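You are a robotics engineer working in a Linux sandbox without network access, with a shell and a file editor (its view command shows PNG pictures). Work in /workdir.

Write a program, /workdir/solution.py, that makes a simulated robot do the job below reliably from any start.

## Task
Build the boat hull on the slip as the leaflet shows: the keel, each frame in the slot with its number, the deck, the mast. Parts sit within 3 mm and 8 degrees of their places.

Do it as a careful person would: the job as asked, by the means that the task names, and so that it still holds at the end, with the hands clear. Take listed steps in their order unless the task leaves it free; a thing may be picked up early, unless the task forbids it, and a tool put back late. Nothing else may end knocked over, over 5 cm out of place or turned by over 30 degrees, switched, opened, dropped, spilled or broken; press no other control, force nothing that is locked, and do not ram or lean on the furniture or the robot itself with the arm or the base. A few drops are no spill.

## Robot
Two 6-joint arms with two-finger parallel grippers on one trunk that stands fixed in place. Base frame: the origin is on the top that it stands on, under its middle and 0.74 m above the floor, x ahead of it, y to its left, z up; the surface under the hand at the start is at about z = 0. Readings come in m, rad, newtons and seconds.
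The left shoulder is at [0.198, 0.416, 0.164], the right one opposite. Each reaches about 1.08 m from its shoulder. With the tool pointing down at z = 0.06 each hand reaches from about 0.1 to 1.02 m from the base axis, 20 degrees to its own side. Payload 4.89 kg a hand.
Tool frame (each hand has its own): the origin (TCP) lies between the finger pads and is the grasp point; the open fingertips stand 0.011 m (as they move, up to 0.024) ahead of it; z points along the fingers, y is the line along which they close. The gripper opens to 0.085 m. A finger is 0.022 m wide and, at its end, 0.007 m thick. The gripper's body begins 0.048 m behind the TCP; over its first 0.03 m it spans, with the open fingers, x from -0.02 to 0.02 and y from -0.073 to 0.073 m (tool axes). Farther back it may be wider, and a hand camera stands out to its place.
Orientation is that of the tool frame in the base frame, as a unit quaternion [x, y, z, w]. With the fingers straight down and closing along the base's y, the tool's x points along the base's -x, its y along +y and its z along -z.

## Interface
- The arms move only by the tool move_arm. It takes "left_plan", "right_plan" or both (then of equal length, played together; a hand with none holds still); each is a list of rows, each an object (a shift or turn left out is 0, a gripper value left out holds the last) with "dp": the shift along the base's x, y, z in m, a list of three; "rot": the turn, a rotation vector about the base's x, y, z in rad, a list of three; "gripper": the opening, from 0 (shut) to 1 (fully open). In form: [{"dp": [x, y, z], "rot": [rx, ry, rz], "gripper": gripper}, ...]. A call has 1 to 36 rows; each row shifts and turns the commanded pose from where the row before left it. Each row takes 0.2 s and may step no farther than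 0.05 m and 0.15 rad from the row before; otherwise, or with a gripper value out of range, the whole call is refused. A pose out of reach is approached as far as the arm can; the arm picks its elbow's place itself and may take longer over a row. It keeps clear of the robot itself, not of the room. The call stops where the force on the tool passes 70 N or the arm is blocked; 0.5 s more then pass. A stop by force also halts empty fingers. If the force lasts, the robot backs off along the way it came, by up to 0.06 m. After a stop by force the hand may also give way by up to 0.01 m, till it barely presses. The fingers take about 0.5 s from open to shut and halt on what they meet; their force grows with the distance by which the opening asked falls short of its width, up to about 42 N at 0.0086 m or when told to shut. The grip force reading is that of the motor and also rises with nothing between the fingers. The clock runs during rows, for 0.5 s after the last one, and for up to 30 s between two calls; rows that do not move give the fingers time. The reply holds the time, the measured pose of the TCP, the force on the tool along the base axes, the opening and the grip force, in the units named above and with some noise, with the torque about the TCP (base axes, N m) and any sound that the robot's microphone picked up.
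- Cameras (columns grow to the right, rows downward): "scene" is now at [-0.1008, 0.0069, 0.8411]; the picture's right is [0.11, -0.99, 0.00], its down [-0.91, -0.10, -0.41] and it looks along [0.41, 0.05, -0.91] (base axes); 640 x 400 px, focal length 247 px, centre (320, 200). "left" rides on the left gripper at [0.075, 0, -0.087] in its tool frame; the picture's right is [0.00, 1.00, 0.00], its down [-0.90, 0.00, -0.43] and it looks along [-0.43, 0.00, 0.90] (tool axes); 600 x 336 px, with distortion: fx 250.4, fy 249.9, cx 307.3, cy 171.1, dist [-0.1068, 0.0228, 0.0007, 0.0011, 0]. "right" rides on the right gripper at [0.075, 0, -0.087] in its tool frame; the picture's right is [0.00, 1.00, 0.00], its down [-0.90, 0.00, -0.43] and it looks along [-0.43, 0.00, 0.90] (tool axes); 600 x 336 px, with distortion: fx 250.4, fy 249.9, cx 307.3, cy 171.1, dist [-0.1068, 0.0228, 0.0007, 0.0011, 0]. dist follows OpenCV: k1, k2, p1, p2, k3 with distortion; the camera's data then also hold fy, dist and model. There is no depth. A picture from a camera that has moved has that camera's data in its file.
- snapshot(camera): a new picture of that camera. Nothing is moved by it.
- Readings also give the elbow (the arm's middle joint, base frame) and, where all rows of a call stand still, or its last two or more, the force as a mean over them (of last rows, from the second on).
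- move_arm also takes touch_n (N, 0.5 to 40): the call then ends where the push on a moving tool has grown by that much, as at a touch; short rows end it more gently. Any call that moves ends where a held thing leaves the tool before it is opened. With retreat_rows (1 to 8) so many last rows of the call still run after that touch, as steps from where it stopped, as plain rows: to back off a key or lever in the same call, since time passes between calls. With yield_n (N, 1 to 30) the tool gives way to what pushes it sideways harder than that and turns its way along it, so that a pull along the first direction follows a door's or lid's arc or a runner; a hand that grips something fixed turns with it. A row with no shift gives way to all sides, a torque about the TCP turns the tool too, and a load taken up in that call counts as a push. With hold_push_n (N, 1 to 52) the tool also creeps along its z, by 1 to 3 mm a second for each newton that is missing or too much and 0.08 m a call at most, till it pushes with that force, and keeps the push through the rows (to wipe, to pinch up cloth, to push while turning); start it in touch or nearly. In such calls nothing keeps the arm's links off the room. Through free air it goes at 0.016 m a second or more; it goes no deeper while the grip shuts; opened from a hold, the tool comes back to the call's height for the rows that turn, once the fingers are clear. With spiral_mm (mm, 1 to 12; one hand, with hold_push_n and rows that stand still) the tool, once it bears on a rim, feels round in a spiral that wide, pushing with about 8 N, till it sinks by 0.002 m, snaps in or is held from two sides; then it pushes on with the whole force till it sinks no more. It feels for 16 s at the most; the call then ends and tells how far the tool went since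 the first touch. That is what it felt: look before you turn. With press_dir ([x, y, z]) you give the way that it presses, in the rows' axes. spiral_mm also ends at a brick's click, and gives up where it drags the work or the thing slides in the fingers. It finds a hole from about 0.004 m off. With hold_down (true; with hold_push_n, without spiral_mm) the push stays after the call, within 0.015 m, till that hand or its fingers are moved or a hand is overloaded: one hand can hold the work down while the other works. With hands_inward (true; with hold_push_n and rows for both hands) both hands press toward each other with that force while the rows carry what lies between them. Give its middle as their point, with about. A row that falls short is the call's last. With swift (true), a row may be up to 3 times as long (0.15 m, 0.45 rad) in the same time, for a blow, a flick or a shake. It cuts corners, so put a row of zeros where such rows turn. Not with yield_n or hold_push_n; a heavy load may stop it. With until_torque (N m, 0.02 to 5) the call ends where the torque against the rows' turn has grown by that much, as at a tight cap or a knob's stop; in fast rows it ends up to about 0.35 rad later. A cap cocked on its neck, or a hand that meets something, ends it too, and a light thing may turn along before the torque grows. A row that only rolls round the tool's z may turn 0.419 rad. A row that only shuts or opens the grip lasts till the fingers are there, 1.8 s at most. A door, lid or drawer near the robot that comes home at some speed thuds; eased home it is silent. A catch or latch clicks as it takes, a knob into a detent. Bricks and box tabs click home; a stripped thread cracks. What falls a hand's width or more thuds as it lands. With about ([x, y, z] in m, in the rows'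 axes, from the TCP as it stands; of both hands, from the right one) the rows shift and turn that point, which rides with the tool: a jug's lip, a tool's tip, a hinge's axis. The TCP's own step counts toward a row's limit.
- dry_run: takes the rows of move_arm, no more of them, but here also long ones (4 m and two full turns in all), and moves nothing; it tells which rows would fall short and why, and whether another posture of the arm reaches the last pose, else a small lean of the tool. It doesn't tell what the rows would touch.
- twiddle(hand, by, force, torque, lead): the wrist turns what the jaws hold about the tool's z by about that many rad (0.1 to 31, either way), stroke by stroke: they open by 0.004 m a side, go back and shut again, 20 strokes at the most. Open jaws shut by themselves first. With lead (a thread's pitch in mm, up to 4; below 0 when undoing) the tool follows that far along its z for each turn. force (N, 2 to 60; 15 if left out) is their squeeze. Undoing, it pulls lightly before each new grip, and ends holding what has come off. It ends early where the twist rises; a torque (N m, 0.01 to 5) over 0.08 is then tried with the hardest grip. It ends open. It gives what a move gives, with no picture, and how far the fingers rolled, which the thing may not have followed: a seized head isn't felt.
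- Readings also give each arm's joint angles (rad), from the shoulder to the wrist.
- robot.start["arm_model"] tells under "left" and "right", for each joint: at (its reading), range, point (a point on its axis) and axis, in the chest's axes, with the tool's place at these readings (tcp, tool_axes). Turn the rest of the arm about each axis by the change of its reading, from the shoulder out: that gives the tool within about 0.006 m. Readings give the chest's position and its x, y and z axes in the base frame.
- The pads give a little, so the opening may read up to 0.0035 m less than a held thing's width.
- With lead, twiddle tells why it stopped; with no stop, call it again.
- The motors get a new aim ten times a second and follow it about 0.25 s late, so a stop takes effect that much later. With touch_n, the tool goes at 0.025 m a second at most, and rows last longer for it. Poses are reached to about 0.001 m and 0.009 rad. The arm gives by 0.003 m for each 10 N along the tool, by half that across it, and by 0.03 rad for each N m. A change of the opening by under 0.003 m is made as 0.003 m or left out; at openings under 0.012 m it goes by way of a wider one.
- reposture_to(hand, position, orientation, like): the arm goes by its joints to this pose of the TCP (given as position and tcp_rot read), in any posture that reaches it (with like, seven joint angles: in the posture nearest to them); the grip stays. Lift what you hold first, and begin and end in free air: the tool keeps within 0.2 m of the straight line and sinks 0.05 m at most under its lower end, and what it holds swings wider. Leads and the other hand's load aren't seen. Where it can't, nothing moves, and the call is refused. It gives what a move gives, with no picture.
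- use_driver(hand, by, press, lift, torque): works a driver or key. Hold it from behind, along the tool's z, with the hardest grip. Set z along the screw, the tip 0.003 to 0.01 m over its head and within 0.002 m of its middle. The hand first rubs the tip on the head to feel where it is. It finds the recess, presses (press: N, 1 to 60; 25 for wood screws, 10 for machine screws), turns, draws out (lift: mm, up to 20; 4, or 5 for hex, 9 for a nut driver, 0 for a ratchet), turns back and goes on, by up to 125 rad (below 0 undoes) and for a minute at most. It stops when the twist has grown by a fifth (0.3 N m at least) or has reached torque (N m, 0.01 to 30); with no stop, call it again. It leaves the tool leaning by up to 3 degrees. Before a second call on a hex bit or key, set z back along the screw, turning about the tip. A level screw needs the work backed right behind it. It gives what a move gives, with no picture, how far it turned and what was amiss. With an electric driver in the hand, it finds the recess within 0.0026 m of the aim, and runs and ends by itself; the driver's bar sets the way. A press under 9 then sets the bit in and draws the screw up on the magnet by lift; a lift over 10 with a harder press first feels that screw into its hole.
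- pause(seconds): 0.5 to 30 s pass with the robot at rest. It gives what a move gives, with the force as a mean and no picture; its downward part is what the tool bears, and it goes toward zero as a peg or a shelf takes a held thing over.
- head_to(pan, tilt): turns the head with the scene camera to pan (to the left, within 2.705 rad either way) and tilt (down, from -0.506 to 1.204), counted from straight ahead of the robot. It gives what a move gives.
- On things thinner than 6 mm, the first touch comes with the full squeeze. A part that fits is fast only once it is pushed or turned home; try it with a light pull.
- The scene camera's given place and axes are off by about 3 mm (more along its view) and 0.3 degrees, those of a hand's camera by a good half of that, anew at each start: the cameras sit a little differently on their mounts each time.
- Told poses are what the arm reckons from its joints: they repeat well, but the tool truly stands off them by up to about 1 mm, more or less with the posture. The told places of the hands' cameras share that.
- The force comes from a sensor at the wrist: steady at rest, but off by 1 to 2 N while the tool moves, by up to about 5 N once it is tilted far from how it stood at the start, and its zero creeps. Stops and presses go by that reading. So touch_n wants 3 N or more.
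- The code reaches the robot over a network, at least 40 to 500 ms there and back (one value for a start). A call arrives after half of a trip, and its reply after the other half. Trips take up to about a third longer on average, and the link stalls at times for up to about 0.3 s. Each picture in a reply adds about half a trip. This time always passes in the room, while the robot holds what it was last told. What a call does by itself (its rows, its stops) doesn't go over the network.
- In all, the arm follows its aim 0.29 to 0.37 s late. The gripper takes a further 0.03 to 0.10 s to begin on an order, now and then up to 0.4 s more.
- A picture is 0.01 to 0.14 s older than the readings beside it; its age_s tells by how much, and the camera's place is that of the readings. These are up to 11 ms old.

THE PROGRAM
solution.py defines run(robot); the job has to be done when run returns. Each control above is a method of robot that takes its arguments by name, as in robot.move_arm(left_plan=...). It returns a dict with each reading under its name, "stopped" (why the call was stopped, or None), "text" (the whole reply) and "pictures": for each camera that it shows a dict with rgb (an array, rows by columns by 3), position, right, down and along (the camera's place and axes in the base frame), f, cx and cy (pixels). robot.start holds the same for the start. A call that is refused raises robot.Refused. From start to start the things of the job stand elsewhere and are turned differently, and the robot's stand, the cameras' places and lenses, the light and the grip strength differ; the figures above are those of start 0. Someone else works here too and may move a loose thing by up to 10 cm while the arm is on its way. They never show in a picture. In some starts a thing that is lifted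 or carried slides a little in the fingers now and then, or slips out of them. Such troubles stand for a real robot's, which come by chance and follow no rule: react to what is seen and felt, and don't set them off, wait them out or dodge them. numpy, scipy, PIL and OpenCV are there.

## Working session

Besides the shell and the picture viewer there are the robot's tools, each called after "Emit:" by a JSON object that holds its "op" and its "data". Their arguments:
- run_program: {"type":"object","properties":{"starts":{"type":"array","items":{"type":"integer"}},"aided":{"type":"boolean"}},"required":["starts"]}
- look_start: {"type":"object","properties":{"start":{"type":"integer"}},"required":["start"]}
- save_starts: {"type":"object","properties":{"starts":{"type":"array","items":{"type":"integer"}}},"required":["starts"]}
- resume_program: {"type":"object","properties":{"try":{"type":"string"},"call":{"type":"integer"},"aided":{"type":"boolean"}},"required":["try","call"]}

Start 0 reads:
t: 0.0
left_position: [0.2076, 0.9136, 0.3271]
left_tcp_rot: [-0.001, 1.0, 0.0, 0.0]
left_wrist_force: [0.0, 0.0, 0.0]
left_wrist_torque: [0.0, 0.0, 0.0]
left_finger_gap: 0.0851
left_finger_force: 0.0
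left_joint angles: [-1.543, 0.014, 0.0, 1.607, 1.621, 1.571, -1.543]
left_elbow: [0.0668, 0.4259, 0.589]
right_position: [0.4747, 0.0049, 0.299]
right_tcp_rot: [0.0, 1.0, 0.0, 0.0]
right_wrist_force: [0.0, 0.0, 0.0]
right_wrist_torque: [0.0, 0.0, 0.0]
right_finger_gap: 0.0851
right_finger_force: 0.0
right_joint angles: [0.571, 0.209, 0.0, 1.459, 1.669, 1.571, 0.571]
right_elbow: [0.1309, -0.366, 0.58]
chest position: [0.0001, -0.0001, 0.1638]
chest axes: [[1.0, 0.0, 0.0], [0.0, 1.0, 0.0], [0.0, 0.0, 1.0]]
head pan, tilt: [0.115, 1.148]
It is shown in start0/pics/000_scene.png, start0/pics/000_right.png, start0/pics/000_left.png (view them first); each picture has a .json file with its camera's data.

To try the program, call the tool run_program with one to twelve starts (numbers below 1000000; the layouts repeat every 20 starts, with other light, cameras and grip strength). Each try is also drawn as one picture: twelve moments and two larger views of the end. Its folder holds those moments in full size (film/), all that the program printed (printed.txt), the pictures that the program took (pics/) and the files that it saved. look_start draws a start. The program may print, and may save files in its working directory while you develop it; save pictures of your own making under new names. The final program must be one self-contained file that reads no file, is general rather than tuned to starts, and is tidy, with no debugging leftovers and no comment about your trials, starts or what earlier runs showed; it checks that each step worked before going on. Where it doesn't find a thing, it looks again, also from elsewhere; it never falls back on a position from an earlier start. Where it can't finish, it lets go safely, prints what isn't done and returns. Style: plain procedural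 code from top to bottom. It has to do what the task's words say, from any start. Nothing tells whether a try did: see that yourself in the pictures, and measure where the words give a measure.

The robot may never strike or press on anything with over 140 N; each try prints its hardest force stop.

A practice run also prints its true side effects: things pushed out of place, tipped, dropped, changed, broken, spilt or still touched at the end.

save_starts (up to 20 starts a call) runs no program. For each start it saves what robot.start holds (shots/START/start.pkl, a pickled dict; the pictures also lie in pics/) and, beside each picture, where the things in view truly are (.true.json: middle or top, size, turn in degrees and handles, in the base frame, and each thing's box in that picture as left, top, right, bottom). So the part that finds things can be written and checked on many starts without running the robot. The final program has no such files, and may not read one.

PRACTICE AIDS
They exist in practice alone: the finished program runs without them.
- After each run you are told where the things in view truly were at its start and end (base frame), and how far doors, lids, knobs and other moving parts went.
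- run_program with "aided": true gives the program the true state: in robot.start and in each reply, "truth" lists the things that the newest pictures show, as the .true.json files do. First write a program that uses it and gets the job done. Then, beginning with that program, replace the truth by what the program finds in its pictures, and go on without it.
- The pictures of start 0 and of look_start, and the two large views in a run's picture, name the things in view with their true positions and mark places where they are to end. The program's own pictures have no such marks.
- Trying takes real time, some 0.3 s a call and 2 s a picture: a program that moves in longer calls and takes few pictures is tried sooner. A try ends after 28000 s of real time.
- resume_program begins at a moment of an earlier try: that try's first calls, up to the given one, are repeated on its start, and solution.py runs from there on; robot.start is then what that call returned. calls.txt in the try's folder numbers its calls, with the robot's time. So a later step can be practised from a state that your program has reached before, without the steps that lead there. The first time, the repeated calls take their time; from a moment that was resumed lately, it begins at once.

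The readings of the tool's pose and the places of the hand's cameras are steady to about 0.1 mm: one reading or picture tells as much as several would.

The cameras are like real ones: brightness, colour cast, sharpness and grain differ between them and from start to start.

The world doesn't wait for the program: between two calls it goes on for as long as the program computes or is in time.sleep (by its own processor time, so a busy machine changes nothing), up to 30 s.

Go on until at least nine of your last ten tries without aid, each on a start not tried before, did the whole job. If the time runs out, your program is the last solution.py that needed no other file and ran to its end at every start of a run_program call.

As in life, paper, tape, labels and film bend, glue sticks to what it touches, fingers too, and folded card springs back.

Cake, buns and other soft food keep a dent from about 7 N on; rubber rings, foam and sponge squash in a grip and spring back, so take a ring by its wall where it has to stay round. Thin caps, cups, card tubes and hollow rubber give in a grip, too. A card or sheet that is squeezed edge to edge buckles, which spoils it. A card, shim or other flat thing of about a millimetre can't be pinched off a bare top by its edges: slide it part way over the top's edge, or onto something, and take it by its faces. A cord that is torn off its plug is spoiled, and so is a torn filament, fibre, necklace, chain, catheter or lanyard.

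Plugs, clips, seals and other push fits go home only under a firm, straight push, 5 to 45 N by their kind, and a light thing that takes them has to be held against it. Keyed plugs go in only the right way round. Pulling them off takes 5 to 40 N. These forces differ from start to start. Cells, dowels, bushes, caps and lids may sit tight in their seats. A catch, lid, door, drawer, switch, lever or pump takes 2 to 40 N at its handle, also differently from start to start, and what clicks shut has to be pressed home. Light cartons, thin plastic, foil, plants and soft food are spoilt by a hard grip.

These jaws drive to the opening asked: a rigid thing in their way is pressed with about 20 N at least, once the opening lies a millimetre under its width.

```bash
cd /workdir; ls -laR . | head -50; cat start0/pics/*.json
```

```text
.:
total 16
drwxr-xr-x  4 agent agent 4096 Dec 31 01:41 .
drwxr-xr-x 22 root  root  4096 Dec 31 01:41 ..
drwxr-xr-x  2 agent agent 4096 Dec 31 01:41 pics
drwxr-xr-x  3 agent agent 4096 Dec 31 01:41 start0

./pics:
total 8
drwxr-xr-x 2 agent agent 4096 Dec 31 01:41 .
drwxr-xr-x 4 agent agent 4096 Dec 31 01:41 ..

./start0:
total 12
drwxr-xr-x 3 agent agent 4096 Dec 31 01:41 .
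drwxr-xr-x 4 agent agent 4096 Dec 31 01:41 ..
drwxr-xr-x 2 agent agent 4096 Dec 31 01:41 pics

./start0/pics:
total 908
drwxr-xr-x 2 agent agent   4096 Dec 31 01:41 .
drwxr-xr-x 3 agent agent   4096 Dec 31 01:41 ..
-rw-r--r-- 1 agent agent    270 Jan  1  1970 000_left.json
-rw-r--r-- 1 agent agent 300131 Jan  1  1970 000_left.png
-rw-r--r-- 1 agent agent    275 Jan  1  1970 000_right.json
-rw-r--r-- 1 agent agent 263382 Jan  1  1970 000_right.png
-rw-r--r-- 1 agent agent    199 Jan  1  1970 000_scene.json
-rw-r--r-- 1 agent agent 335878 Jan  1  1970 000_scene.png
{"position": [0.1331, 0.9137, 0.4131], "right": [-0.002, 1.0, -0.001], "down": [0.9034, 0.0022, 0.4287], "along": [0.4287, -0.0, -0.9034], "f": 250.4, "cx": 307.3, "cy": 171.1, "fy": 249.9, "dist": [-0.1068, 0.0228, 0.0007, 0.0011, 0], "model": "radial", "age_s": 0.049}{"position": [0.3995, 0.0047, 0.3865], "right": [-0.0008, 1.0, -0.0005], "down": [0.9035, 0.0009, 0.4287], "along": [0.4287, -0.0001, -0.9035], "f": 250.4, "cx": 307.3, "cy": 171.1, "fy": 249.9, "dist": [-0.1068, 0.0228, 0.0007, 0.0011, 0], "model": "radial", "age_s": 0.047}{"position": [-0.1008, 0.0069, 0.8411], "right": [0.1149, -0.9934, 0.0], "down": [-0.9063, -0.1048, -0.4095], "along": [0.4068, 0.0471, -0.9123], "f": 246.7, "cx": 320.0, "cy": 200.0, "age_s": 0.046}
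```

View /workdir/start0/pics/000_scene.png

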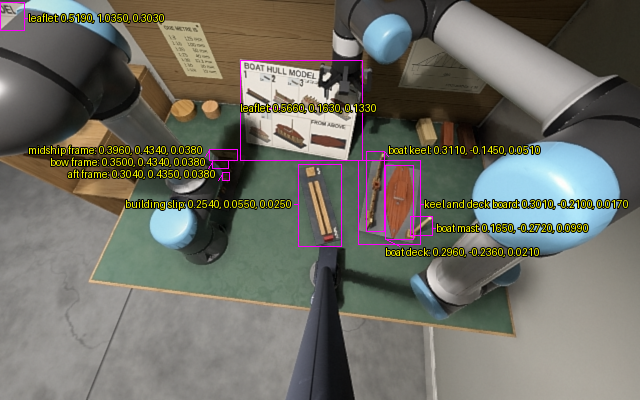

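View /workdir/start0/pics/000_right.png

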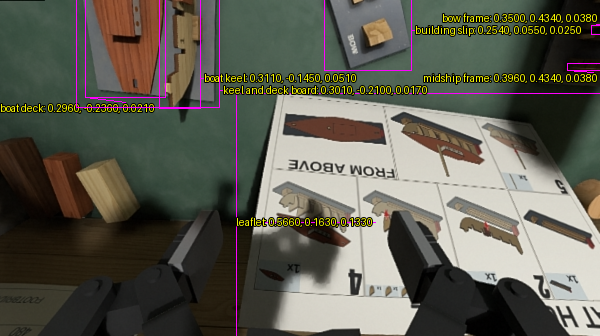

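View /workdir/start0/pics/000_left.png

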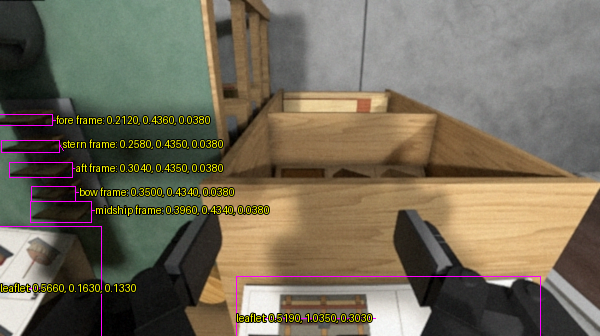

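Emit:
{"op": "save_starts", "data": {"starts": [0,1,2,3,4,5,6,7,8,9,10,11,12,13,14,15,16,17,18,19]}}

```text
shots/0: start.pkl, pics/000_scene.true.json, pics/000_right.true.json, pics/000_left.true.json
shots/1: start.pkl, pics/000_scene.true.json, pics/000_right.true.json, pics/000_left.true.json
shots/2: start.pkl, pics/000_scene.true.json, pics/000_right.true.json, pics/000_left.true.json
shots/3: start.pkl, pics/000_scene.true.json, pics/000_right.true.json, pics/000_left.true.json
shots/4: start.pkl, pics/000_scene.true.json, pics/000_right.true.json, pics/000_left.true.json
shots/5: start.pkl, pics/000_scene.true.json, pics/000_right.true.json, pics/000_left.true.json
shots/6: start.pkl, pics/000_scene.true.json, pics/000_right.true.json, pics/000_left.true.json
shots/7: start.pkl, pics/000_scene.true.json, pics/000_right.true.json, pics/000_left.true.json
shots/8: start.pkl, pics/000_scene.true.json, pics/000_right.true.json, pics/000_left.true.json
shots/9: start.pkl, pics/000_scene.true.json, pics/000_right.true.json, pics/000_left.true.json
shots/10: start.pkl, pics/000_scene.true.json, pics/000_right.true.json, pics/000_left.true.json
shots/11: start.pkl, pics/000_scene.true.json, pics/000_right.true.json, pics/000_left.true.json
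shots/12: start.pkl, pics/000_scene.true.json, pics/000_right.true.json, pics/000_left.true.json
shots/13: start.pkl, pics/000_scene.true.json, pics/000_right.true.json, pics/000_left.true.json
shots/14: start.pkl, pics/000_scene.true.json, pics/000_right.true.json, pics/000_left.true.json
shots/15: start.pkl, pics/000_scene.true.json, pics/000_right.true.json, pics/000_left.true.json
shots/16: start.pkl, pics/000_scene.true.json, pics/000_right.true.json, pics/000_left.true.json
shots/17: start.pkl, pics/000_scene.true.json, pics/000_right.true.json, pics/000_left.true.json
shots/18: start.pkl, pics/000_scene.true.json, pics/000_right.true.json, pics/000_left.true.json
shots/19: start.pkl, pics/000_scene.true.json, pics/000_right.true.json, pics/000_left.true.json
```

```bash
cd /workdir; ls -R shots | head -40; nproc; free -g; python3 -c "
import cv2, numpy, scipy, sys; print(cv2.__version__, numpy.__version__, scipy.__version__, sys.version)"; pip list 2>/dev/null
```

```text
shots:
0
1
10
11
12
13
14
15
16
17
18
19
2
3
4
5
6
7
8
9

shots/0:
pics
start.pkl

shots/0/pics:
000_left.json
000_left.png
000_left.true.json
000_right.json
000_right.png
000_right.true.json
000_scene.json
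000_scene.png
000_scene.true.json

shots/1:
pics
start.pkl
2
               total        used        free      shared  buff/cache   available
Mem:               3           0           3           0           0           3
Swap:              0           0           0
4.12.0 2.3.5 1.16.1 3.13.15 (main, Aug  5 2026, 12:25:43) [GCC 15.3.0]
```

```bash
cd /workdir; cat shots/0/pics/000_scene.true.json; echo; cat shots/0/pics/000_left.true.json; echo; python3 -c "
import pickle
d=pickle.load(open('shots/0/start.pkl','rb'))
for k,v in d.items():
    if k=='pictures':
        for c,p in v.items(): print(c,{a:(b.shape if a=='rgb' else b) for a,b in p.items()})
    else: print(k,':',v)
"
```

```text
{"time_s": 0.0, "things": [{"name": "building slip", "centre": [0.254, 0.055, 0.025], "size": [0.31, 0.09, 0.05], "yaw": 21.0, "tilt": 0, "foot_top_z": [0.0, 0.05], "box": [298, 164, 341, 246]}, {"name": "boat keel", "centre": [0.311, -0.145, 0.051], "size": [0.29, 0.02, 0.085], "yaw": -8.0, "tilt": 0, "foot_top_z": [0.008, 0.093], "box": [366, 151, 384, 231]}, {"name": "bow frame", "centre": [0.35, 0.434, 0.038], "size": [0.052, 0.006, 0.06], "yaw": -91.0, "tilt": 0, "foot_top_z": [0.008, 0.068], "box": [212, 160, 228, 168]}, {"name": "fore frame", "centre": [0.212, 0.436, 0.038], "size": [0.08, 0.006, 0.06], "yaw": -91.0, "tilt": 0, "foot_top_z": [0.008, 0.068]}, {"name": "midship frame", "centre": [0.396, 0.434, 0.038], "size": [0.1, 0.006, 0.06], "yaw": -91.0, "tilt": 0, "foot_top_z": [0.008, 0.068], "box": [209, 149, 237, 160]}, {"name": "aft frame", "centre": [0.304, 0.435, 0.038], "size": [0.09, 0.006, 0.06], "yaw": -91.0, "tilt": 0, "foot_top_z": [0.008, 0.068], "box": [222, 172, 229, 180]}, {"name": "stern frame", "centre": [0.258, 0.435, 0.038], "size": [0.066, 0.006, 0.06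], "yaw": -91.0, "tilt": 0, "foot_top_z": [0.008, 0.068]}, {"name": "boat deck", "centre": [0.296, -0.236, 0.021], "size": [0.298, 0.102, 0.025], "yaw": 172.0, "tilt": 0, "foot_top_z": [0.008, 0.033], "box": [385, 165, 413, 239]}, {"name": "boat mast", "centre": [0.165, -0.272, 0.099], "size": [0.01, 0.01, 0.182], "yaw": -98.0, "tilt": 0, "foot_top_z": [0.008, 0.19], "box": [410, 216, 432, 235]}, {"name": "leaflet", "centre": [0.566, 0.163, 0.133], "size": [0.42, 0.193, 0.265], "yaw": -95.0, "tilt": 0, "foot_top_z": [0.0, 0.265], "box": [240, 60, 362, 160]}, {"name": "leaflet", "centre": [0.519, 1.035, 0.303], "size": [0.42, 0.193, 0.265], "yaw": -90.0, "tilt": 0, "foot_top_z": [0.17, 0.435], "box": [0, 2, 24, 30]}, {"name": "keel and deck board", "centre": [0.301, -0.21, 0.017], "size": [0.19, 0.3, 0.034], "yaw": -98.0, "tilt": 0, "foot_top_z": [0.0, 0.034], "box": [358, 160, 420, 244]}]}
{"time_s": 0.0, "things": [{"name": "building slip", "centre": [0.254, 0.055, 0.025], "size": [0.31, 0.09, 0.05], "yaw": 21.0, "tilt": 0, "foot_top_z": [0.0, 0.05]}, {"name": "boat keel", "centre": [0.311, -0.145, 0.051], "size": [0.29, 0.02, 0.085], "yaw": -8.0, "tilt": 0, "foot_top_z": [0.008, 0.093]}, {"name": "bow frame", "centre": [0.35, 0.434, 0.038], "size": [0.052, 0.006, 0.06], "yaw": -91.0, "tilt": 0, "foot_top_z": [0.008, 0.068], "box": [31, 186, 75, 201]}, {"name": "fore frame", "centre": [0.212, 0.436, 0.038], "size": [0.08, 0.006, 0.06], "yaw": -91.0, "tilt": 0, "foot_top_z": [0.008, 0.068], "box": [-3, 114, 52, 125]}, {"name": "midship frame", "centre": [0.396, 0.434, 0.038], "size": [0.1, 0.006, 0.06], "yaw": -91.0, "tilt": 0, "foot_top_z": [0.008, 0.068], "box": [30, 201, 91, 222]}, {"name": "aft frame", "centre": [0.304, 0.435, 0.038], "size": [0.09, 0.006, 0.06], "yaw":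 -91.0, "tilt": 0, "foot_top_z": [0.008, 0.068], "box": [9, 162, 72, 177]}, {"name": "stern frame", "centre": [0.258, 0.435, 0.038], "size": [0.066, 0.006, 0.06], "yaw": -91.0, "tilt": 0, "foot_top_z": [0.008, 0.068], "box": [1, 140, 59, 152]}, {"name": "boat deck", "centre": [0.296, -0.236, 0.021], "size": [0.298, 0.102, 0.025], "yaw": 172.0, "tilt": 0, "foot_top_z": [0.008, 0.033]}, {"name": "boat mast", "centre": [0.165, -0.272, 0.099], "size": [0.01, 0.01, 0.182], "yaw": -98.0, "tilt": 0, "foot_top_z": [0.008, 0.19]}, {"name": "leaflet", "centre": [0.566, 0.163, 0.133], "size": [0.42, 0.193, 0.265], "yaw": -95.0, "tilt": 0, "foot_top_z": [0.0, 0.265], "box": [-3, 226, 101, 346]}, {"name": "leaflet", "centre": [0.519, 1.035, 0.303], "size": [0.42, 0.193, 0.265], "yaw": -90.0, "tilt": 0, "foot_top_z": [0.17, 0.435], "box": [236, 276, 540, 355]}, {"name": "keel and deck board", "centre": [0.301, -0.21, 0.017], "size": [0.19, 0.3, 0.034], "yaw": -98.0, "tilt": 0, "foot_top_z": [0.0, 0.034]}]}
stopped : None
text : t: 0.0
left_position: [0.2076, 0.9136, 0.3271]
left_tcp_rot: [-0.001, 1.0, 0.0, 0.0]
left_wrist_force: [0.0, 0.0, 0.0]
left_wrist_torque: [0.0, 0.0, 0.0]
left_finger_gap: 0.0851
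left_finger_force: 0.0
left_joint angles: [-1.543, 0.014, 0.0, 1.607, 1.621, 1.571, -1.543]
left_elbow: [0.0668, 0.4259, 0.589]
right_position: [0.4747, 0.0049, 0.299]
right_tcp_rot: [0.0, 1.0, 0.0, 0.0]
right_wrist_force: [0.0, 0.0, 0.0]
right_wrist_torque: [0.0, 0.0, 0.0]
right_finger_gap: 0.0851
right_finger_force: 0.0
right_joint angles: [0.571, 0.209, 0.0, 1.459, 1.669, 1.571, 0.571]
right_elbow: [0.1309, -0.366, 0.58]
chest position: [0.0001, -0.0001, 0.1638]
chest axes: [[1.0, 0.0, 0.0], [0.0, 1.0, 0.0], [0.0, 0.0, 1.0]]
head pan, tilt: [0.115, 1.148]
t : 0.0
left_position : [0.2076, 0.9136, 0.3271]
left_tcp_rot : [-0.001, 1.0, 0.0, 0.0]
left_wrist_force : [0.0, 0.0, 0.0]
left_wrist_torque : [0.0, 0.0, 0.0]
left_finger_gap : 0.0851
left_finger_force : 0.0
left_joint angles : [-1.543, 0.014, 0.0, 1.607, 1.621, 1.571, -1.543]
left_elbow : [0.0668, 0.4259, 0.589]
right_position : [0.4747, 0.0049, 0.299]
right_tcp_rot : [0.0, 1.0, 0.0, 0.0]
right_wrist_force : [0.0, 0.0, 0.0]
right_wrist_torque : [0.0, 0.0, 0.0]
right_finger_gap : 0.0851
right_finger_force : 0.0
right_joint angles : [0.571, 0.209, 0.0, 1.459, 1.669, 1.571, 0.571]
right_elbow : [0.1309, -0.366, 0.58]
chest position : [0.0001, -0.0001, 0.1638]
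chest axes : [[1.0, 0.0, 0.0], [0.0, 1.0, 0.0], [0.0, 0.0, 1.0]]
head pan, tilt : [0.115, 1.148]
scene {'position': array([-0.1008,  0.0069,  0.8411]), 'right': array([ 0.1149, -0.9934,  0.    ]), 'down': array([-0.9063, -0.1048, -0.4095]), 'along': array([ 0.4068,  0.0471, -0.9123]), 'f': 246.7, 'cx': 320.0, 'cy': 200.0, 'age_s': 0.046, 'rgb': (400, 640, 3)}
right {'position': array([0.3995, 0.0047, 0.3865]), 'right': array([-8.e-04,  1.e+00, -5.e-04]), 'down': array([9.035e-01, 9.000e-04, 4.287e-01]), 'along': array([ 4.287e-01, -1.000e-04, -9.035e-01]), 'f': 250.4, 'cx': 307.3, 'cy': 171.1, 'fy': 249.9, 'dist': array([-0.1068,  0.0228,  0.0007,  0.0011,  0.    ]), 'model': 'radial', 'age_s': 0.047, 'rgb': (336, 600, 3)}
left {'position': array([0.1331, 0.9137, 0.4131]), 'right': array([-0.002,  1.   , -0.001]), 'down': array([0.9034, 0.0022, 0.4287]), 'along': array([ 0.4287, -0.    , -0.9034]), 'f': 250.4, 'cx': 307.3, 'cy': 171.1, 'fy': 249.9, 'dist': array([-0.1068,  0.0228,  0.0007,  0.0011,  0.    ]), 'model': 'radial', 'age_s': 0.049, 'rgb': (336, 600, 3)}
arm_model : {'left': {'at': [-1.54339, 0.01379, 0.0, 1.60797, 1.62089, 1.57062, -1.542], 'range': [[-2.96706, 2.96706], [-1.65806, 1.95477], [0.0, 0.0], [0.03491, 2.86234], [-1.15192, 4.76475], [-2.96706, 2.96706], [-3.05433, 3.05433]], 'point': [[0.06, 0.42, 0.0], [0.1979, 0.4162, 0.0], [0.1979, 0.4162, 0.0], [0.0672, 0.4257, 0.425], [0.0779, 0.817, 0.405], [0.2049, 0.8135, 0.405], [0.2076, 0.9134, 0.3049]], 'axis': [[0.0, 0.0, -1.0], [-0.9996, 0.0275, 0.0], [0.0, 0.0, 0.0], [-0.9996, 0.0275, 0.0], [0.9996, -0.0275, 0.0], [0.0275, 0.9996, -0.0008], [-0.0002, 0.0008, 1.0]], 'slides': [False, False, False, False, False, False, False], 'tcp': [0.2077, 0.9133, 0.1629], 'tool_axes': [[-1.0, -0.0013, -0.0002], [-0.0013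, 1.0, -0.0008], [0.0002, -0.0008, -1.0]]}, 'right': {'at': [0.5702, 0.20979, 0.0, 1.45979, 1.66923, 1.57097, 0.57002], 'range': [[-2.96706, 2.96706], [-1.65806, 1.95477], [0.0, 0.0], [0.03491, 2.86234], [-1.15192, 4.76475], [-2.96706, 2.96706], [-3.05433, 3.05433]], 'point': [[0.06, -0.42, 0.0], [-0.0145, -0.3038, 0.0], [-0.0145, -0.3038, 0.0], [0.1307, -0.3664, 0.4157], [0.4591, -0.1558, 0.3771], [0.3905, -0.0489, 0.3771], [0.4747, 0.005, 0.277]], 'axis': [[0.0, 0.0, 1.0], [-0.5397, 0.8418, 0.0], [0.0, 0.0, 0.0], [-0.5397, 0.8418, 0.0], [0.5397, -0.8418, 0.0], [-0.8418, -0.5397, 0.0004], [-0.0002, -0.0004, -1.0]], 'slides': [False, False, False, False, False, False, False], 'tcp': [0.4747, 0.005, 0.135], 'tool_axes': [[-1.0, -0.0001, 0.0002], [-0.0001, 1.0, -0.0004], [-0.0002, -0.0004, -1.0]]}}
```

```bash
cd /workdir; mkdir -p tmp; python3 -c "
import cv2, numpy as np
for g in range(4):
    ims=[cv2.imread(f'shots/{i}/pics/000_scene.png') for i in range(g*6,min(20,g*6+6))]
    while len(ims)<6: ims.append(np.zeros_like(ims[0]))
    cv2.imwrite(f'tmp/m{g}.png',np.vstack([np.hstack(ims[0:2]),np.hstack(ims[2:4]),np.hstack(ims[4:6])]))
"
```

```text
(no output)
```

View /workdir/tmp/m0.png

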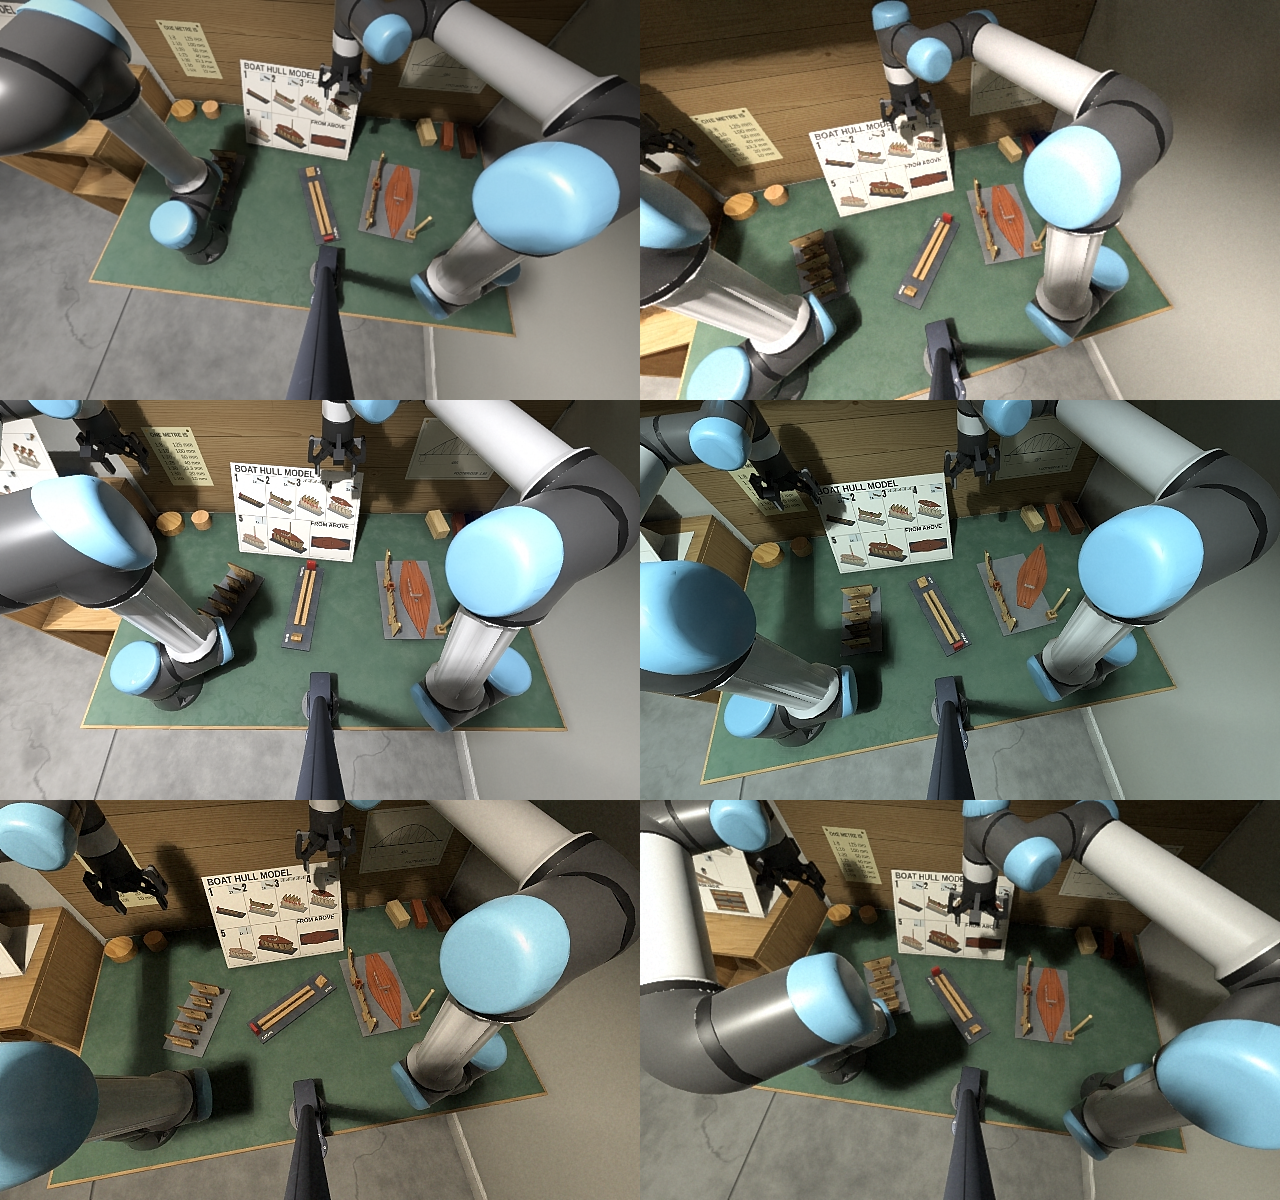

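```bash
cd /workdir; python3 -c "
import json,pickle
for i in range(20):
    T={}
    for c in ['scene','left','right']:
        for t in json.load(open(f'shots/{i}/pics/000_{c}.true.json'))['things']:
            T[t['name']+str(t['centre'])]=t
    d=pickle.load(open(f'shots/{i}/start.pkl','rb'))
    print('---',i, 'L',d['left_position'],d['left_tcp_rot'],'R',d['right_position'],d['right_tcp_rot'],d['head pan, tilt'],d['chest position'])
    print('   '+' | '.join(f\"{t['name'].replace('boat ','').replace(' frame','').replace('keel and deck ','').replace('building ','')} {t['centre'][0]:.3f},{t['centre'][1]:.3f} {t['yaw']:.0f}\" for t in T.values()))
"
python3 -c "
import json,collections
S=collections.defaultdict(set)
for i in range(20):
    for t in json.load(open(f'/workdir/shots/{i}/pics/000_scene.true.json'))['things']:
        S[t['name']].add((tuple(t['size']),tuple(t['foot_top_z']),t['tilt'], tuple(t.keys())))
for k,v in S.items(): print(k,[x[:3] for x in v])
"
```

```text
--- 0 L [0.2076, 0.9136, 0.3271] [-0.001, 1.0, 0.0, 0.0] R [0.4747, 0.0049, 0.299] [0.0, 1.0, 0.0, 0.0] [0.115, 1.148] [0.0001, -0.0001, 0.1638]
   slip 0.254,0.055 21 | keel 0.311,-0.145 -8 | bow 0.350,0.434 -91 | fore 0.212,0.436 -91 | midship 0.396,0.434 -91 | aft 0.304,0.435 -91 | stern 0.258,0.435 -91 | deck 0.296,-0.236 172 | mast 0.165,-0.272 -98 | leaflet 0.566,0.163 -95 | leaflet 0.519,1.035 -90 | board 0.301,-0.210 -98
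--- 1 L [0.5826, 0.5533, 0.3167] [0.0, 1.0, 0.0, 0.0] R [0.5579, -0.0592, 0.3215] [0.0, 1.0, -0.001, 0.0] [-0.281, 0.962] [0.0, 0.0, 0.164]
   slip 0.288,-0.024 142 | keel 0.363,-0.233 -5 | bow 0.398,0.326 -78 | fore 0.263,0.298 -78 | midship 0.443,0.336 -78 | aft 0.353,0.317 -78 | stern 0.308,0.307 -78 | deck 0.354,-0.326 175 | mast 0.225,-0.368 -95 | leaflet 0.628,0.038 -90 | oak bowl blank 0.665,0.585 -126 | pear bowl blank 0.680,0.465 -171 | leaflet 0.569,0.935 -90 | board 0.357,-0.299 -95
--- 2 L [0.5575, 0.5177, 0.3431] [-0.001, 1.0, 0.0, 0.0] R [0.5596, -0.0391, 0.3356] [0.0, 1.0, 0.0, 0.0] [0.01, 1.091] [-0.0001, -0.0, 0.164]
   slip 0.319,0.055 171 | keel 0.352,-0.230 1 | bow 0.385,0.287 -115 | fore 0.260,0.344 -115 | midship 0.427,0.268 -115 | aft 0.343,0.306 -115 | stern 0.301,0.325 -115 | deck 0.351,-0.323 -179 | mast 0.226,-0.377 -90 | leaflet 0.615,0.083 -96 | pear bowl blank 0.680,0.465 -171 | oak bowl blank 0.665,0.585 -126 | leaflet 0.569,0.935 -90
--- 3 L [0.5577, 0.3168, 0.3168] [0.0, 1.0, 0.0, 0.0] R [0.5382, -0.16, 0.3333] [0.001, 1.0, 0.0, 0.0] [-0.178, 1.079] [0.0001, 0.0001, 0.164]
   slip 0.318,-0.011 18 | keel 0.344,-0.224 5 | bow 0.382,0.244 -91 | fore 0.244,0.247 -91 | midship 0.428,0.243 -91 | aft 0.336,0.245 -91 | stern 0.290,0.246 -91 | deck 0.410,-0.378 -31 | mast 0.231,-0.381 -85 | leaflet 0.633,0.110 -91 | pear bowl blank 0.680,0.465 -171 | frame rack board 0.336,0.245 -91 | board 0.349,-0.290 -85 | oak bowl blank 0.665,0.585 -126 | lime spindle blank 0.663,-0.450 -169
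--- 4 L [0.4697, 0.3067, 0.3603] [0.0, 1.0, 0.0, 0.0] R [0.5445, -0.1362, 0.3592] [0.0, 1.0, 0.001, 0.001] [-0.171, 1.075] [-0.0001, -0.0, 0.1639]
   slip 0.342,-0.001 -59 | keel 0.347,-0.220 3 | bow 0.390,0.288 -112 | fore 0.262,0.341 -112 | midship 0.432,0.271 -112 | aft 0.347,0.306 -112 | stern 0.305,0.323 -112 | deck 0.351,-0.313 -177 | mast 0.229,-0.373 -87 | leaflet 0.628,0.002 -89 | frame rack board 0.347,0.306 -112 | pear bowl blank 0.680,0.465 -171 | board 0.350,-0.286 -87
--- 5 L [0.4099, 0.4992, 0.3617] [0.0, 1.0, 0.0, 0.0] R [0.387, 0.0339, 0.3443] [0.0, 1.0, 0.0, 0.0] [0.143, 1.1] [0.0001, -0.0001, 0.1639]
   slip 0.314,0.080 -140 | keel 0.366,-0.164 0 | bow 0.384,0.370 -63 | fore 0.260,0.308 -63 | midship 0.425,0.390 -63 | aft 0.342,0.349 -63 | stern 0.301,0.329 -63 | deck 0.364,-0.257 180 | mast 0.239,-0.310 -90 | leaflet 0.618,0.138 -87 | frame rack board 0.342,0.349 -63 | board 0.365,-0.230 -90 | pear bowl blank 0.680,0.515 -171 | oak bowl blank 0.665,0.635 -126
--- 6 L [0.5199, 0.3808, 0.3534] [0.0, 1.0, 0.0, 0.0] R [0.5504, -0.1064, 0.3187] [0.0, 1.0, 0.0, 0.0] [-0.314, 1.038] [0.0, 0.0002, 0.1639]
   slip 0.319,0.002 153 | keel 0.337,-0.213 -2 | bow 0.397,0.307 -85 | fore 0.259,0.295 -85 | midship 0.443,0.311 -85 | aft 0.351,0.303 -85 | stern 0.305,0.299 -85 | deck 0.394,-0.338 1 | mast 0.205,-0.355 -92 | leaflet 0.635,-0.024 -89 | pear bowl blank 0.680,0.465 -171 | frame rack board 0.351,0.303 -85 | oak bowl blank 0.665,0.585 -126 | board 0.334,-0.279 -92
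--- 7 L [0.4987, 0.391, 0.3033] [0.0, 1.0, 0.001, 0.0] R [0.5444, -0.1357, 0.3407] [0.0, 1.0, 0.0, 0.0] [-0.021, 1.084] [-0.0001, -0.0001, 0.1638]
   slip 0.297,-0.027 -166 | keel 0.355,-0.214 3 | bow 0.384,0.280 -94 | fore 0.247,0.289 -94 | midship 0.430,0.277 -94 | aft 0.339,0.283 -94 | stern 0.293,0.286 -94 | deck 0.425,-0.353 11 | mast 0.235,-0.366 -87 | leaflet 0.634,-0.003 -90 | pear bowl blank 0.680,0.465 -171 | frame rack board 0.339,0.283 -94 | oak bowl blank 0.665,0.585 -126 | board 0.357,-0.280 -87
--- 8 L [0.4857, 0.4459, 0.2753] [0.0, 1.0, 0.0, 0.0] R [0.4712, 0.0539, 0.2838] [-0.001, 1.0, 0.0, 0.001] [0.044, 1.1] [0.0001, 0.0001, 0.1641]
   slip 0.330,0.075 -36 | keel 0.335,-0.160 2 | bow 0.406,0.362 -102 | fore 0.271,0.391 -102 | midship 0.451,0.353 -102 | aft 0.361,0.372 -102 | stern 0.316,0.381 -102 | deck 0.386,-0.341 -42 | mast 0.213,-0.310 -88 | leaflet 0.619,0.057 -93 | frame rack board 0.361,0.372 -102 | pear bowl blank 0.680,0.515 -171 | oak bowl blank 0.665,0.635 -126 | board 0.336,-0.226 -88
--- 9 L [0.5354, 0.4887, 0.3022] [0.0, 1.0, 0.0, 0.001] R [0.4727, 0.0435, 0.2563] [-0.001, 1.0, -0.001, 0.0] [0.061, 1.089] [0.0001, 0.0, 0.1642]
   slip 0.307,0.079 134 | keel 0.366,-0.199 -9 | bow 0.406,0.360 -106 | fore 0.274,0.399 -106 | midship 0.450,0.347 -106 | aft 0.362,0.373 -106 | stern 0.318,0.386 -106 | deck 0.349,-0.290 171 | mast 0.218,-0.323 -99 | leaflet 0.630,0.060 -90 | pear bowl blank 0.680,0.515 -171 | oak bowl blank 0.665,0.635 -126 | frame rack board 0.362,0.373 -106 | board 0.354,-0.264 -99
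--- 10 L [0.4713, 0.3046, 0.3473] [0.0, 1.0, 0.0, 0.001] R [0.5461, -0.1288, 0.3413] [0.0, 1.0, 0.0, -0.001] [0.014, 1.11] [-0.0001, -0.0001, 0.1642]
   slip 0.305,-0.106 7 | keel 0.352,-0.224 -3 | bow 0.401,0.249 -100 | fore 0.265,0.274 -100 | midship 0.446,0.241 -100 | aft 0.356,0.257 -100 | stern 0.310,0.266 -100 | deck 0.345,-0.317 177 | mast 0.218,-0.364 -93 | frame rack board 0.356,0.257 -100 | leaflet 0.639,0.115 -89 | pear bowl blank 0.680,0.465 -171 | board 0.348,-0.290 -93
--- 11 L [0.484, 0.419, 0.2697] [0.0, 1.0, 0.0, 0.0] R [0.56, -0.0205, 0.2549] [-0.001, 1.0, 0.0, 0.0] [-0.024, 1.065] [0.0001, 0.0002, 0.1641]
   slip 0.308,0.018 -70 | keel 0.335,-0.221 5 | bow 0.396,0.285 -114 | fore 0.270,0.341 -114 | midship 0.438,0.266 -114 | aft 0.354,0.304 -114 | stern 0.312,0.322 -114 | deck 0.440,-0.318 -170 | mast 0.221,-0.377 -85 | leaflet 0.634,0.037 -92 | frame rack board 0.354,0.304 -114 | pear bowl blank 0.680,0.465 -171 | oak bowl blank 0.665,0.585 -126 | board 0.340,-0.287 -85
--- 12 L [0.4916, 0.6328, 0.3406] [0.0, 1.0, 0.0, 0.0] R [0.4716, 0.0512, 0.2852] [0.0, 1.0, 0.0, 0.001] [-0.073, 1.051] [0.0, -0.0001, 0.164]
   slip 0.341,0.064 -121 | keel 0.348,-0.164 2 | bow 0.400,0.374 -77 | fore 0.266,0.343 -77 | midship 0.445,0.385 -77 | aft 0.355,0.364 -77 | stern 0.310,0.353 -77 | deck 0.349,-0.257 -178 | mast 0.226,-0.314 -88 | leaflet 0.632,0.081 -88 | oak bowl blank 0.665,0.635 -126 | leaflet 0.569,0.985 -90 | pear bowl blank 0.680,0.515 -171 | board 0.349,-0.230 -88 | frame rack board 0.355,0.364 -77
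--- 13 L [0.6413, 0.4282, 0.3122] [0.0, 1.0, 0.0, 0.0] R [0.5411, -0.1481, 0.3307] [0.0, 1.0, 0.0, 0.0] [-0.117, 1.089] [-0.0001, 0.0, 0.1642]
   slip 0.295,-0.006 168 | keel 0.368,-0.227 -1 | bow 0.394,0.274 -115 | fore 0.269,0.332 -115 | midship 0.436,0.255 -115 | aft 0.352,0.294 -115 | stern 0.311,0.313 -115 | deck 0.413,-0.336 4 | mast 0.239,-0.372 -91 | pear bowl blank 0.680,0.465 -171 | leaflet 0.630,0.010 -90 | oak bowl blank 0.665,0.585 -126 | board 0.366,-0.293 -91 | frame rack board 0.352,0.294 -115 | lime spindle blank 0.663,-0.450 -169
--- 14 L [0.6275, 0.3333, 0.31] [0.0, 1.0, 0.0, 0.0] R [0.5432, -0.1405, 0.3206] [0.0, 1.0, 0.0, 0.0] [-0.349, 0.977] [-0.0, 0.0, 0.164]
   slip 0.294,-0.094 175 | keel 0.340,-0.214 4 | bow 0.391,0.292 -89 | fore 0.253,0.290 -89 | midship 0.437,0.292 -89 | aft 0.345,0.291 -89 | stern 0.299,0.290 -89 | deck 0.374,-0.393 -95 | mast 0.223,-0.369 -86 | leaflet 0.623,0.003 -93 | pear bowl blank 0.680,0.465 -171 | oak bowl blank 0.665,0.585 -126 | board 0.344,-0.280 -86 | frame rack board 0.345,0.291 -89 | lime spindle blank 0.663,-0.450 -169
--- 15 L [0.6681, 0.4335, 0.3055] [0.001, 1.0, 0.0, 0.0] R [0.5449, -0.1321, 0.3187] [0.0, 1.0, 0.001, 0.0] [-0.175, 1.075] [0.0001, -0.0, 0.164]
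   slip 0.348,0.027 -176 | keel 0.338,-0.326 2 | bow 0.386,0.195 -86 | fore 0.249,0.185 -86 | midship 0.432,0.199 -86 | aft 0.340,0.192 -86 | stern 0.295,0.189 -86 | deck 0.387,-0.455 -167 | leaflet 0.643,-0.087 -90 | pear bowl blank 0.680,0.365 -171 | oak bowl blank 0.665,0.485 -126 | leaflet 0.569,0.835 -90
--- 16 L [0.4092, 0.4577, 0.3535] [0.0, 1.0, 0.0, 0.0] R [0.4733, 0.0422, 0.2822] [0.0, 1.0, 0.0, 0.0] [-0.016, 1.075] [-0.0, 0.0, 0.164]
   slip 0.297,0.068 -121 | keel 0.366,-0.164 0 | bow 0.403,0.332 -89 | fore 0.265,0.329 -89 | midship 0.449,0.333 -89 | aft 0.357,0.331 -89 | stern 0.311,0.330 -89 | deck 0.364,-0.257 180 | mast 0.239,-0.310 -90 | leaflet 0.630,0.060 -90 | frame rack board 0.357,0.331 -89 | board 0.365,-0.230 -90 | pear bowl blank 0.680,0.515 -171
--- 17 L [0.4482, 0.3374, 0.3603] [0.0, 1.0, 0.0, 0.0] R [0.5483, -0.1164, 0.2739] [0.0, 1.0, -0.001, -0.001] [-0.208, 1.072] [-0.0, -0.0001, 0.164]
   slip 0.286,0.025 -82 | keel 0.362,-0.221 -3 | bow 0.398,0.282 -93 | fore 0.260,0.288 -93 | midship 0.444,0.279 -93 | aft 0.352,0.284 -93 | stern 0.306,0.286 -93 | deck 0.356,-0.314 177 | mast 0.229,-0.361 -93 | leaflet 0.622,0.051 -93 | frame rack board 0.352,0.284 -93 | board 0.358,-0.287 -93 | pear bowl blank 0.680,0.465 -171 | lime spindle blank 0.663,-0.450 -169
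--- 18 L [0.5299, 0.4068, 0.3156] [0.0, 1.0, -0.001, 0.0] R [0.4741, -0.0315, 0.3516] [0.001, 1.0, 0.0, 0.001] [-0.009, 1.082] [0.0001, -0.0001, 0.1639]
   slip 0.327,0.024 -167 | keel 0.360,-0.228 -2 | bow 0.405,0.295 -87 | fore 0.267,0.287 -87 | midship 0.451,0.298 -87 | aft 0.359,0.293 -87 | stern 0.313,0.290 -87 | deck 0.354,-0.321 178 | mast 0.227,-0.369 -92 | leaflet 0.616,0.095 -92 | pear bowl blank 0.680,0.465 -171 | frame rack board 0.359,0.293 -87 | oak bowl blank 0.665,0.585 -126
--- 19 L [0.442, 0.4107, 0.3168] [0.0, 1.0, -0.001, -0.001] R [0.4664, -0.0885, 0.3548] [0.0, 1.0, 0.0, 0.0] [-0.105, 1.019] [-0.0, 0.0, 0.164]
   slip 0.351,0.001 -106 | keel 0.366,-0.214 0 | bow 0.386,0.321 -62 | fore 0.264,0.256 -62 | midship 0.427,0.343 -62 | aft 0.345,0.300 -62 | stern 0.305,0.278 -62 | deck 0.435,-0.357 161 | mast 0.239,-0.360 -90 | frame rack board 0.345,0.300 -62 | leaflet 0.631,0.047 -91 | pear bowl blank 0.680,0.465 -171 | oak bowl blank 0.665,0.585 -126 | board 0.365,-0.280 -90
building slip [((0.31, 0.09, 0.05), (0.0, 0.05), 0)]
boat keel [((0.29, 0.02, 0.085), (0.008, 0.093), 0)]
bow frame [((0.052, 0.006, 0.06), (0.008, 0.068), 0)]
fore frame [((0.08, 0.006, 0.06), (0.008, 0.068), 0), ((0.08, 0.006, 0.06), (0.008, 0.068), 0)]
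midship frame [((0.1, 0.006, 0.06), (0.008, 0.068), 0)]
aft frame [((0.09, 0.006, 0.06), (0.008, 0.068), 0)]
stern frame [((0.066, 0.006, 0.06), (0.008, 0.068), 0), ((0.066, 0.006, 0.06), (0.008, 0.068), 0)]
boat deck [((0.298, 0.102, 0.025), (0.008, 0.033), 0), ((0.298, 0.102, 0.025), (-0.002, 0.041), 4)]
boat mast [((0.01, 0.01, 0.182), (0.008, 0.19), 0)]
leaflet [((0.42, 0.193, 0.265), (0.17, 0.435), 0), ((0.42, 0.193, 0.265), (0.17, 0.435), 0), ((0.42, 0.193, 0.265), (0.0, 0.265), 0)]
keel and deck board [((0.19, 0.3, 0.034), (0.0, 0.034), 0)]
oak bowl blank [((0.096, 0.096, 0.034), (0.0, 0.034), 0)]
pear bowl blank [((0.066, 0.066, 0.042), (0.0, 0.042), 0)]
frame rack board [((0.13, 0.24, 0.032), (0.0, 0.032), 0)]
lime spindle blank [((0.105, 0.045, 0.045), (0.0, 0.045), 0)]
```

Emit:
{"op": "look_start", "data": {"start": 3}}

```text
t: 0.0
left_position: [0.5577, 0.3168, 0.3168]
left_tcp_rot: [0.0, 1.0, 0.0, 0.0]
left_wrist_force: [0.0, 0.0, 0.0]
left_wrist_torque: [0.0, 0.0, 0.0]
left_finger_gap: 0.0853
left_finger_force: 0.2
left_joint angles: [-0.061, -0.002, 0.0, 1.648, 1.648, 1.571, -0.061]
left_elbow: [0.06, 0.4131, 0.589]
right_position: [0.5382, -0.16, 0.3333]
right_tcp_rot: [0.001, 1.0, 0.0, 0.0]
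right_wrist_force: [0.0, 0.0, 0.0]
right_wrist_torque: [0.0, 0.0, 0.0]
right_finger_gap: 0.0853
right_finger_force: 0.1
right_joint angles: [0.25, 0.084, 0.0, 1.518, 1.602, 1.571, 0.251]
right_elbow: [0.093, -0.4041, 0.5881]
chest position: [0.0001, 0.0001, 0.164]
chest axes: [[1.0, 0.0, 0.0], [0.0, 1.0, 0.0], [0.0, 0.0, 1.0]]
head pan, tilt: [-0.178, 1.079]
pictures: runs/002_start3/pics/000_scene.png, runs/002_start3/pics/000_right.png, runs/002_start3/pics/000_left.png
```

View /workdir/runs/002_start3/pics/000_scene.png

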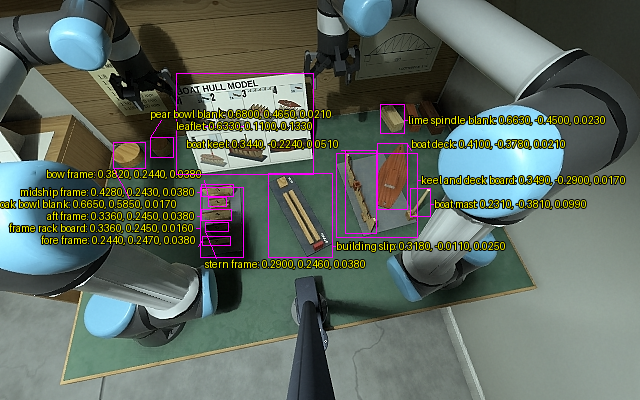

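```bash
cd /workdir; python3 -c "
import cv2, numpy as np
ims=[cv2.imread(f'shots/{i}/pics/000_scene.png')[120:280,130:470] for i in range(20)]
ims=[cv2.resize(i,None,fx=1.3,fy=1.3,interpolation=cv2.INTER_CUBIC) for i in ims]
for i,m in enumerate(ims): cv2.putText(m,str(i),(2,20),0,0.7,(0,255,255),2)
cv2.imwrite('tmp/m.png',np.vstack([np.hstack(ims[r*4:r*4+4]) for r in range(5)]))
"
```

```text
(no output)
```

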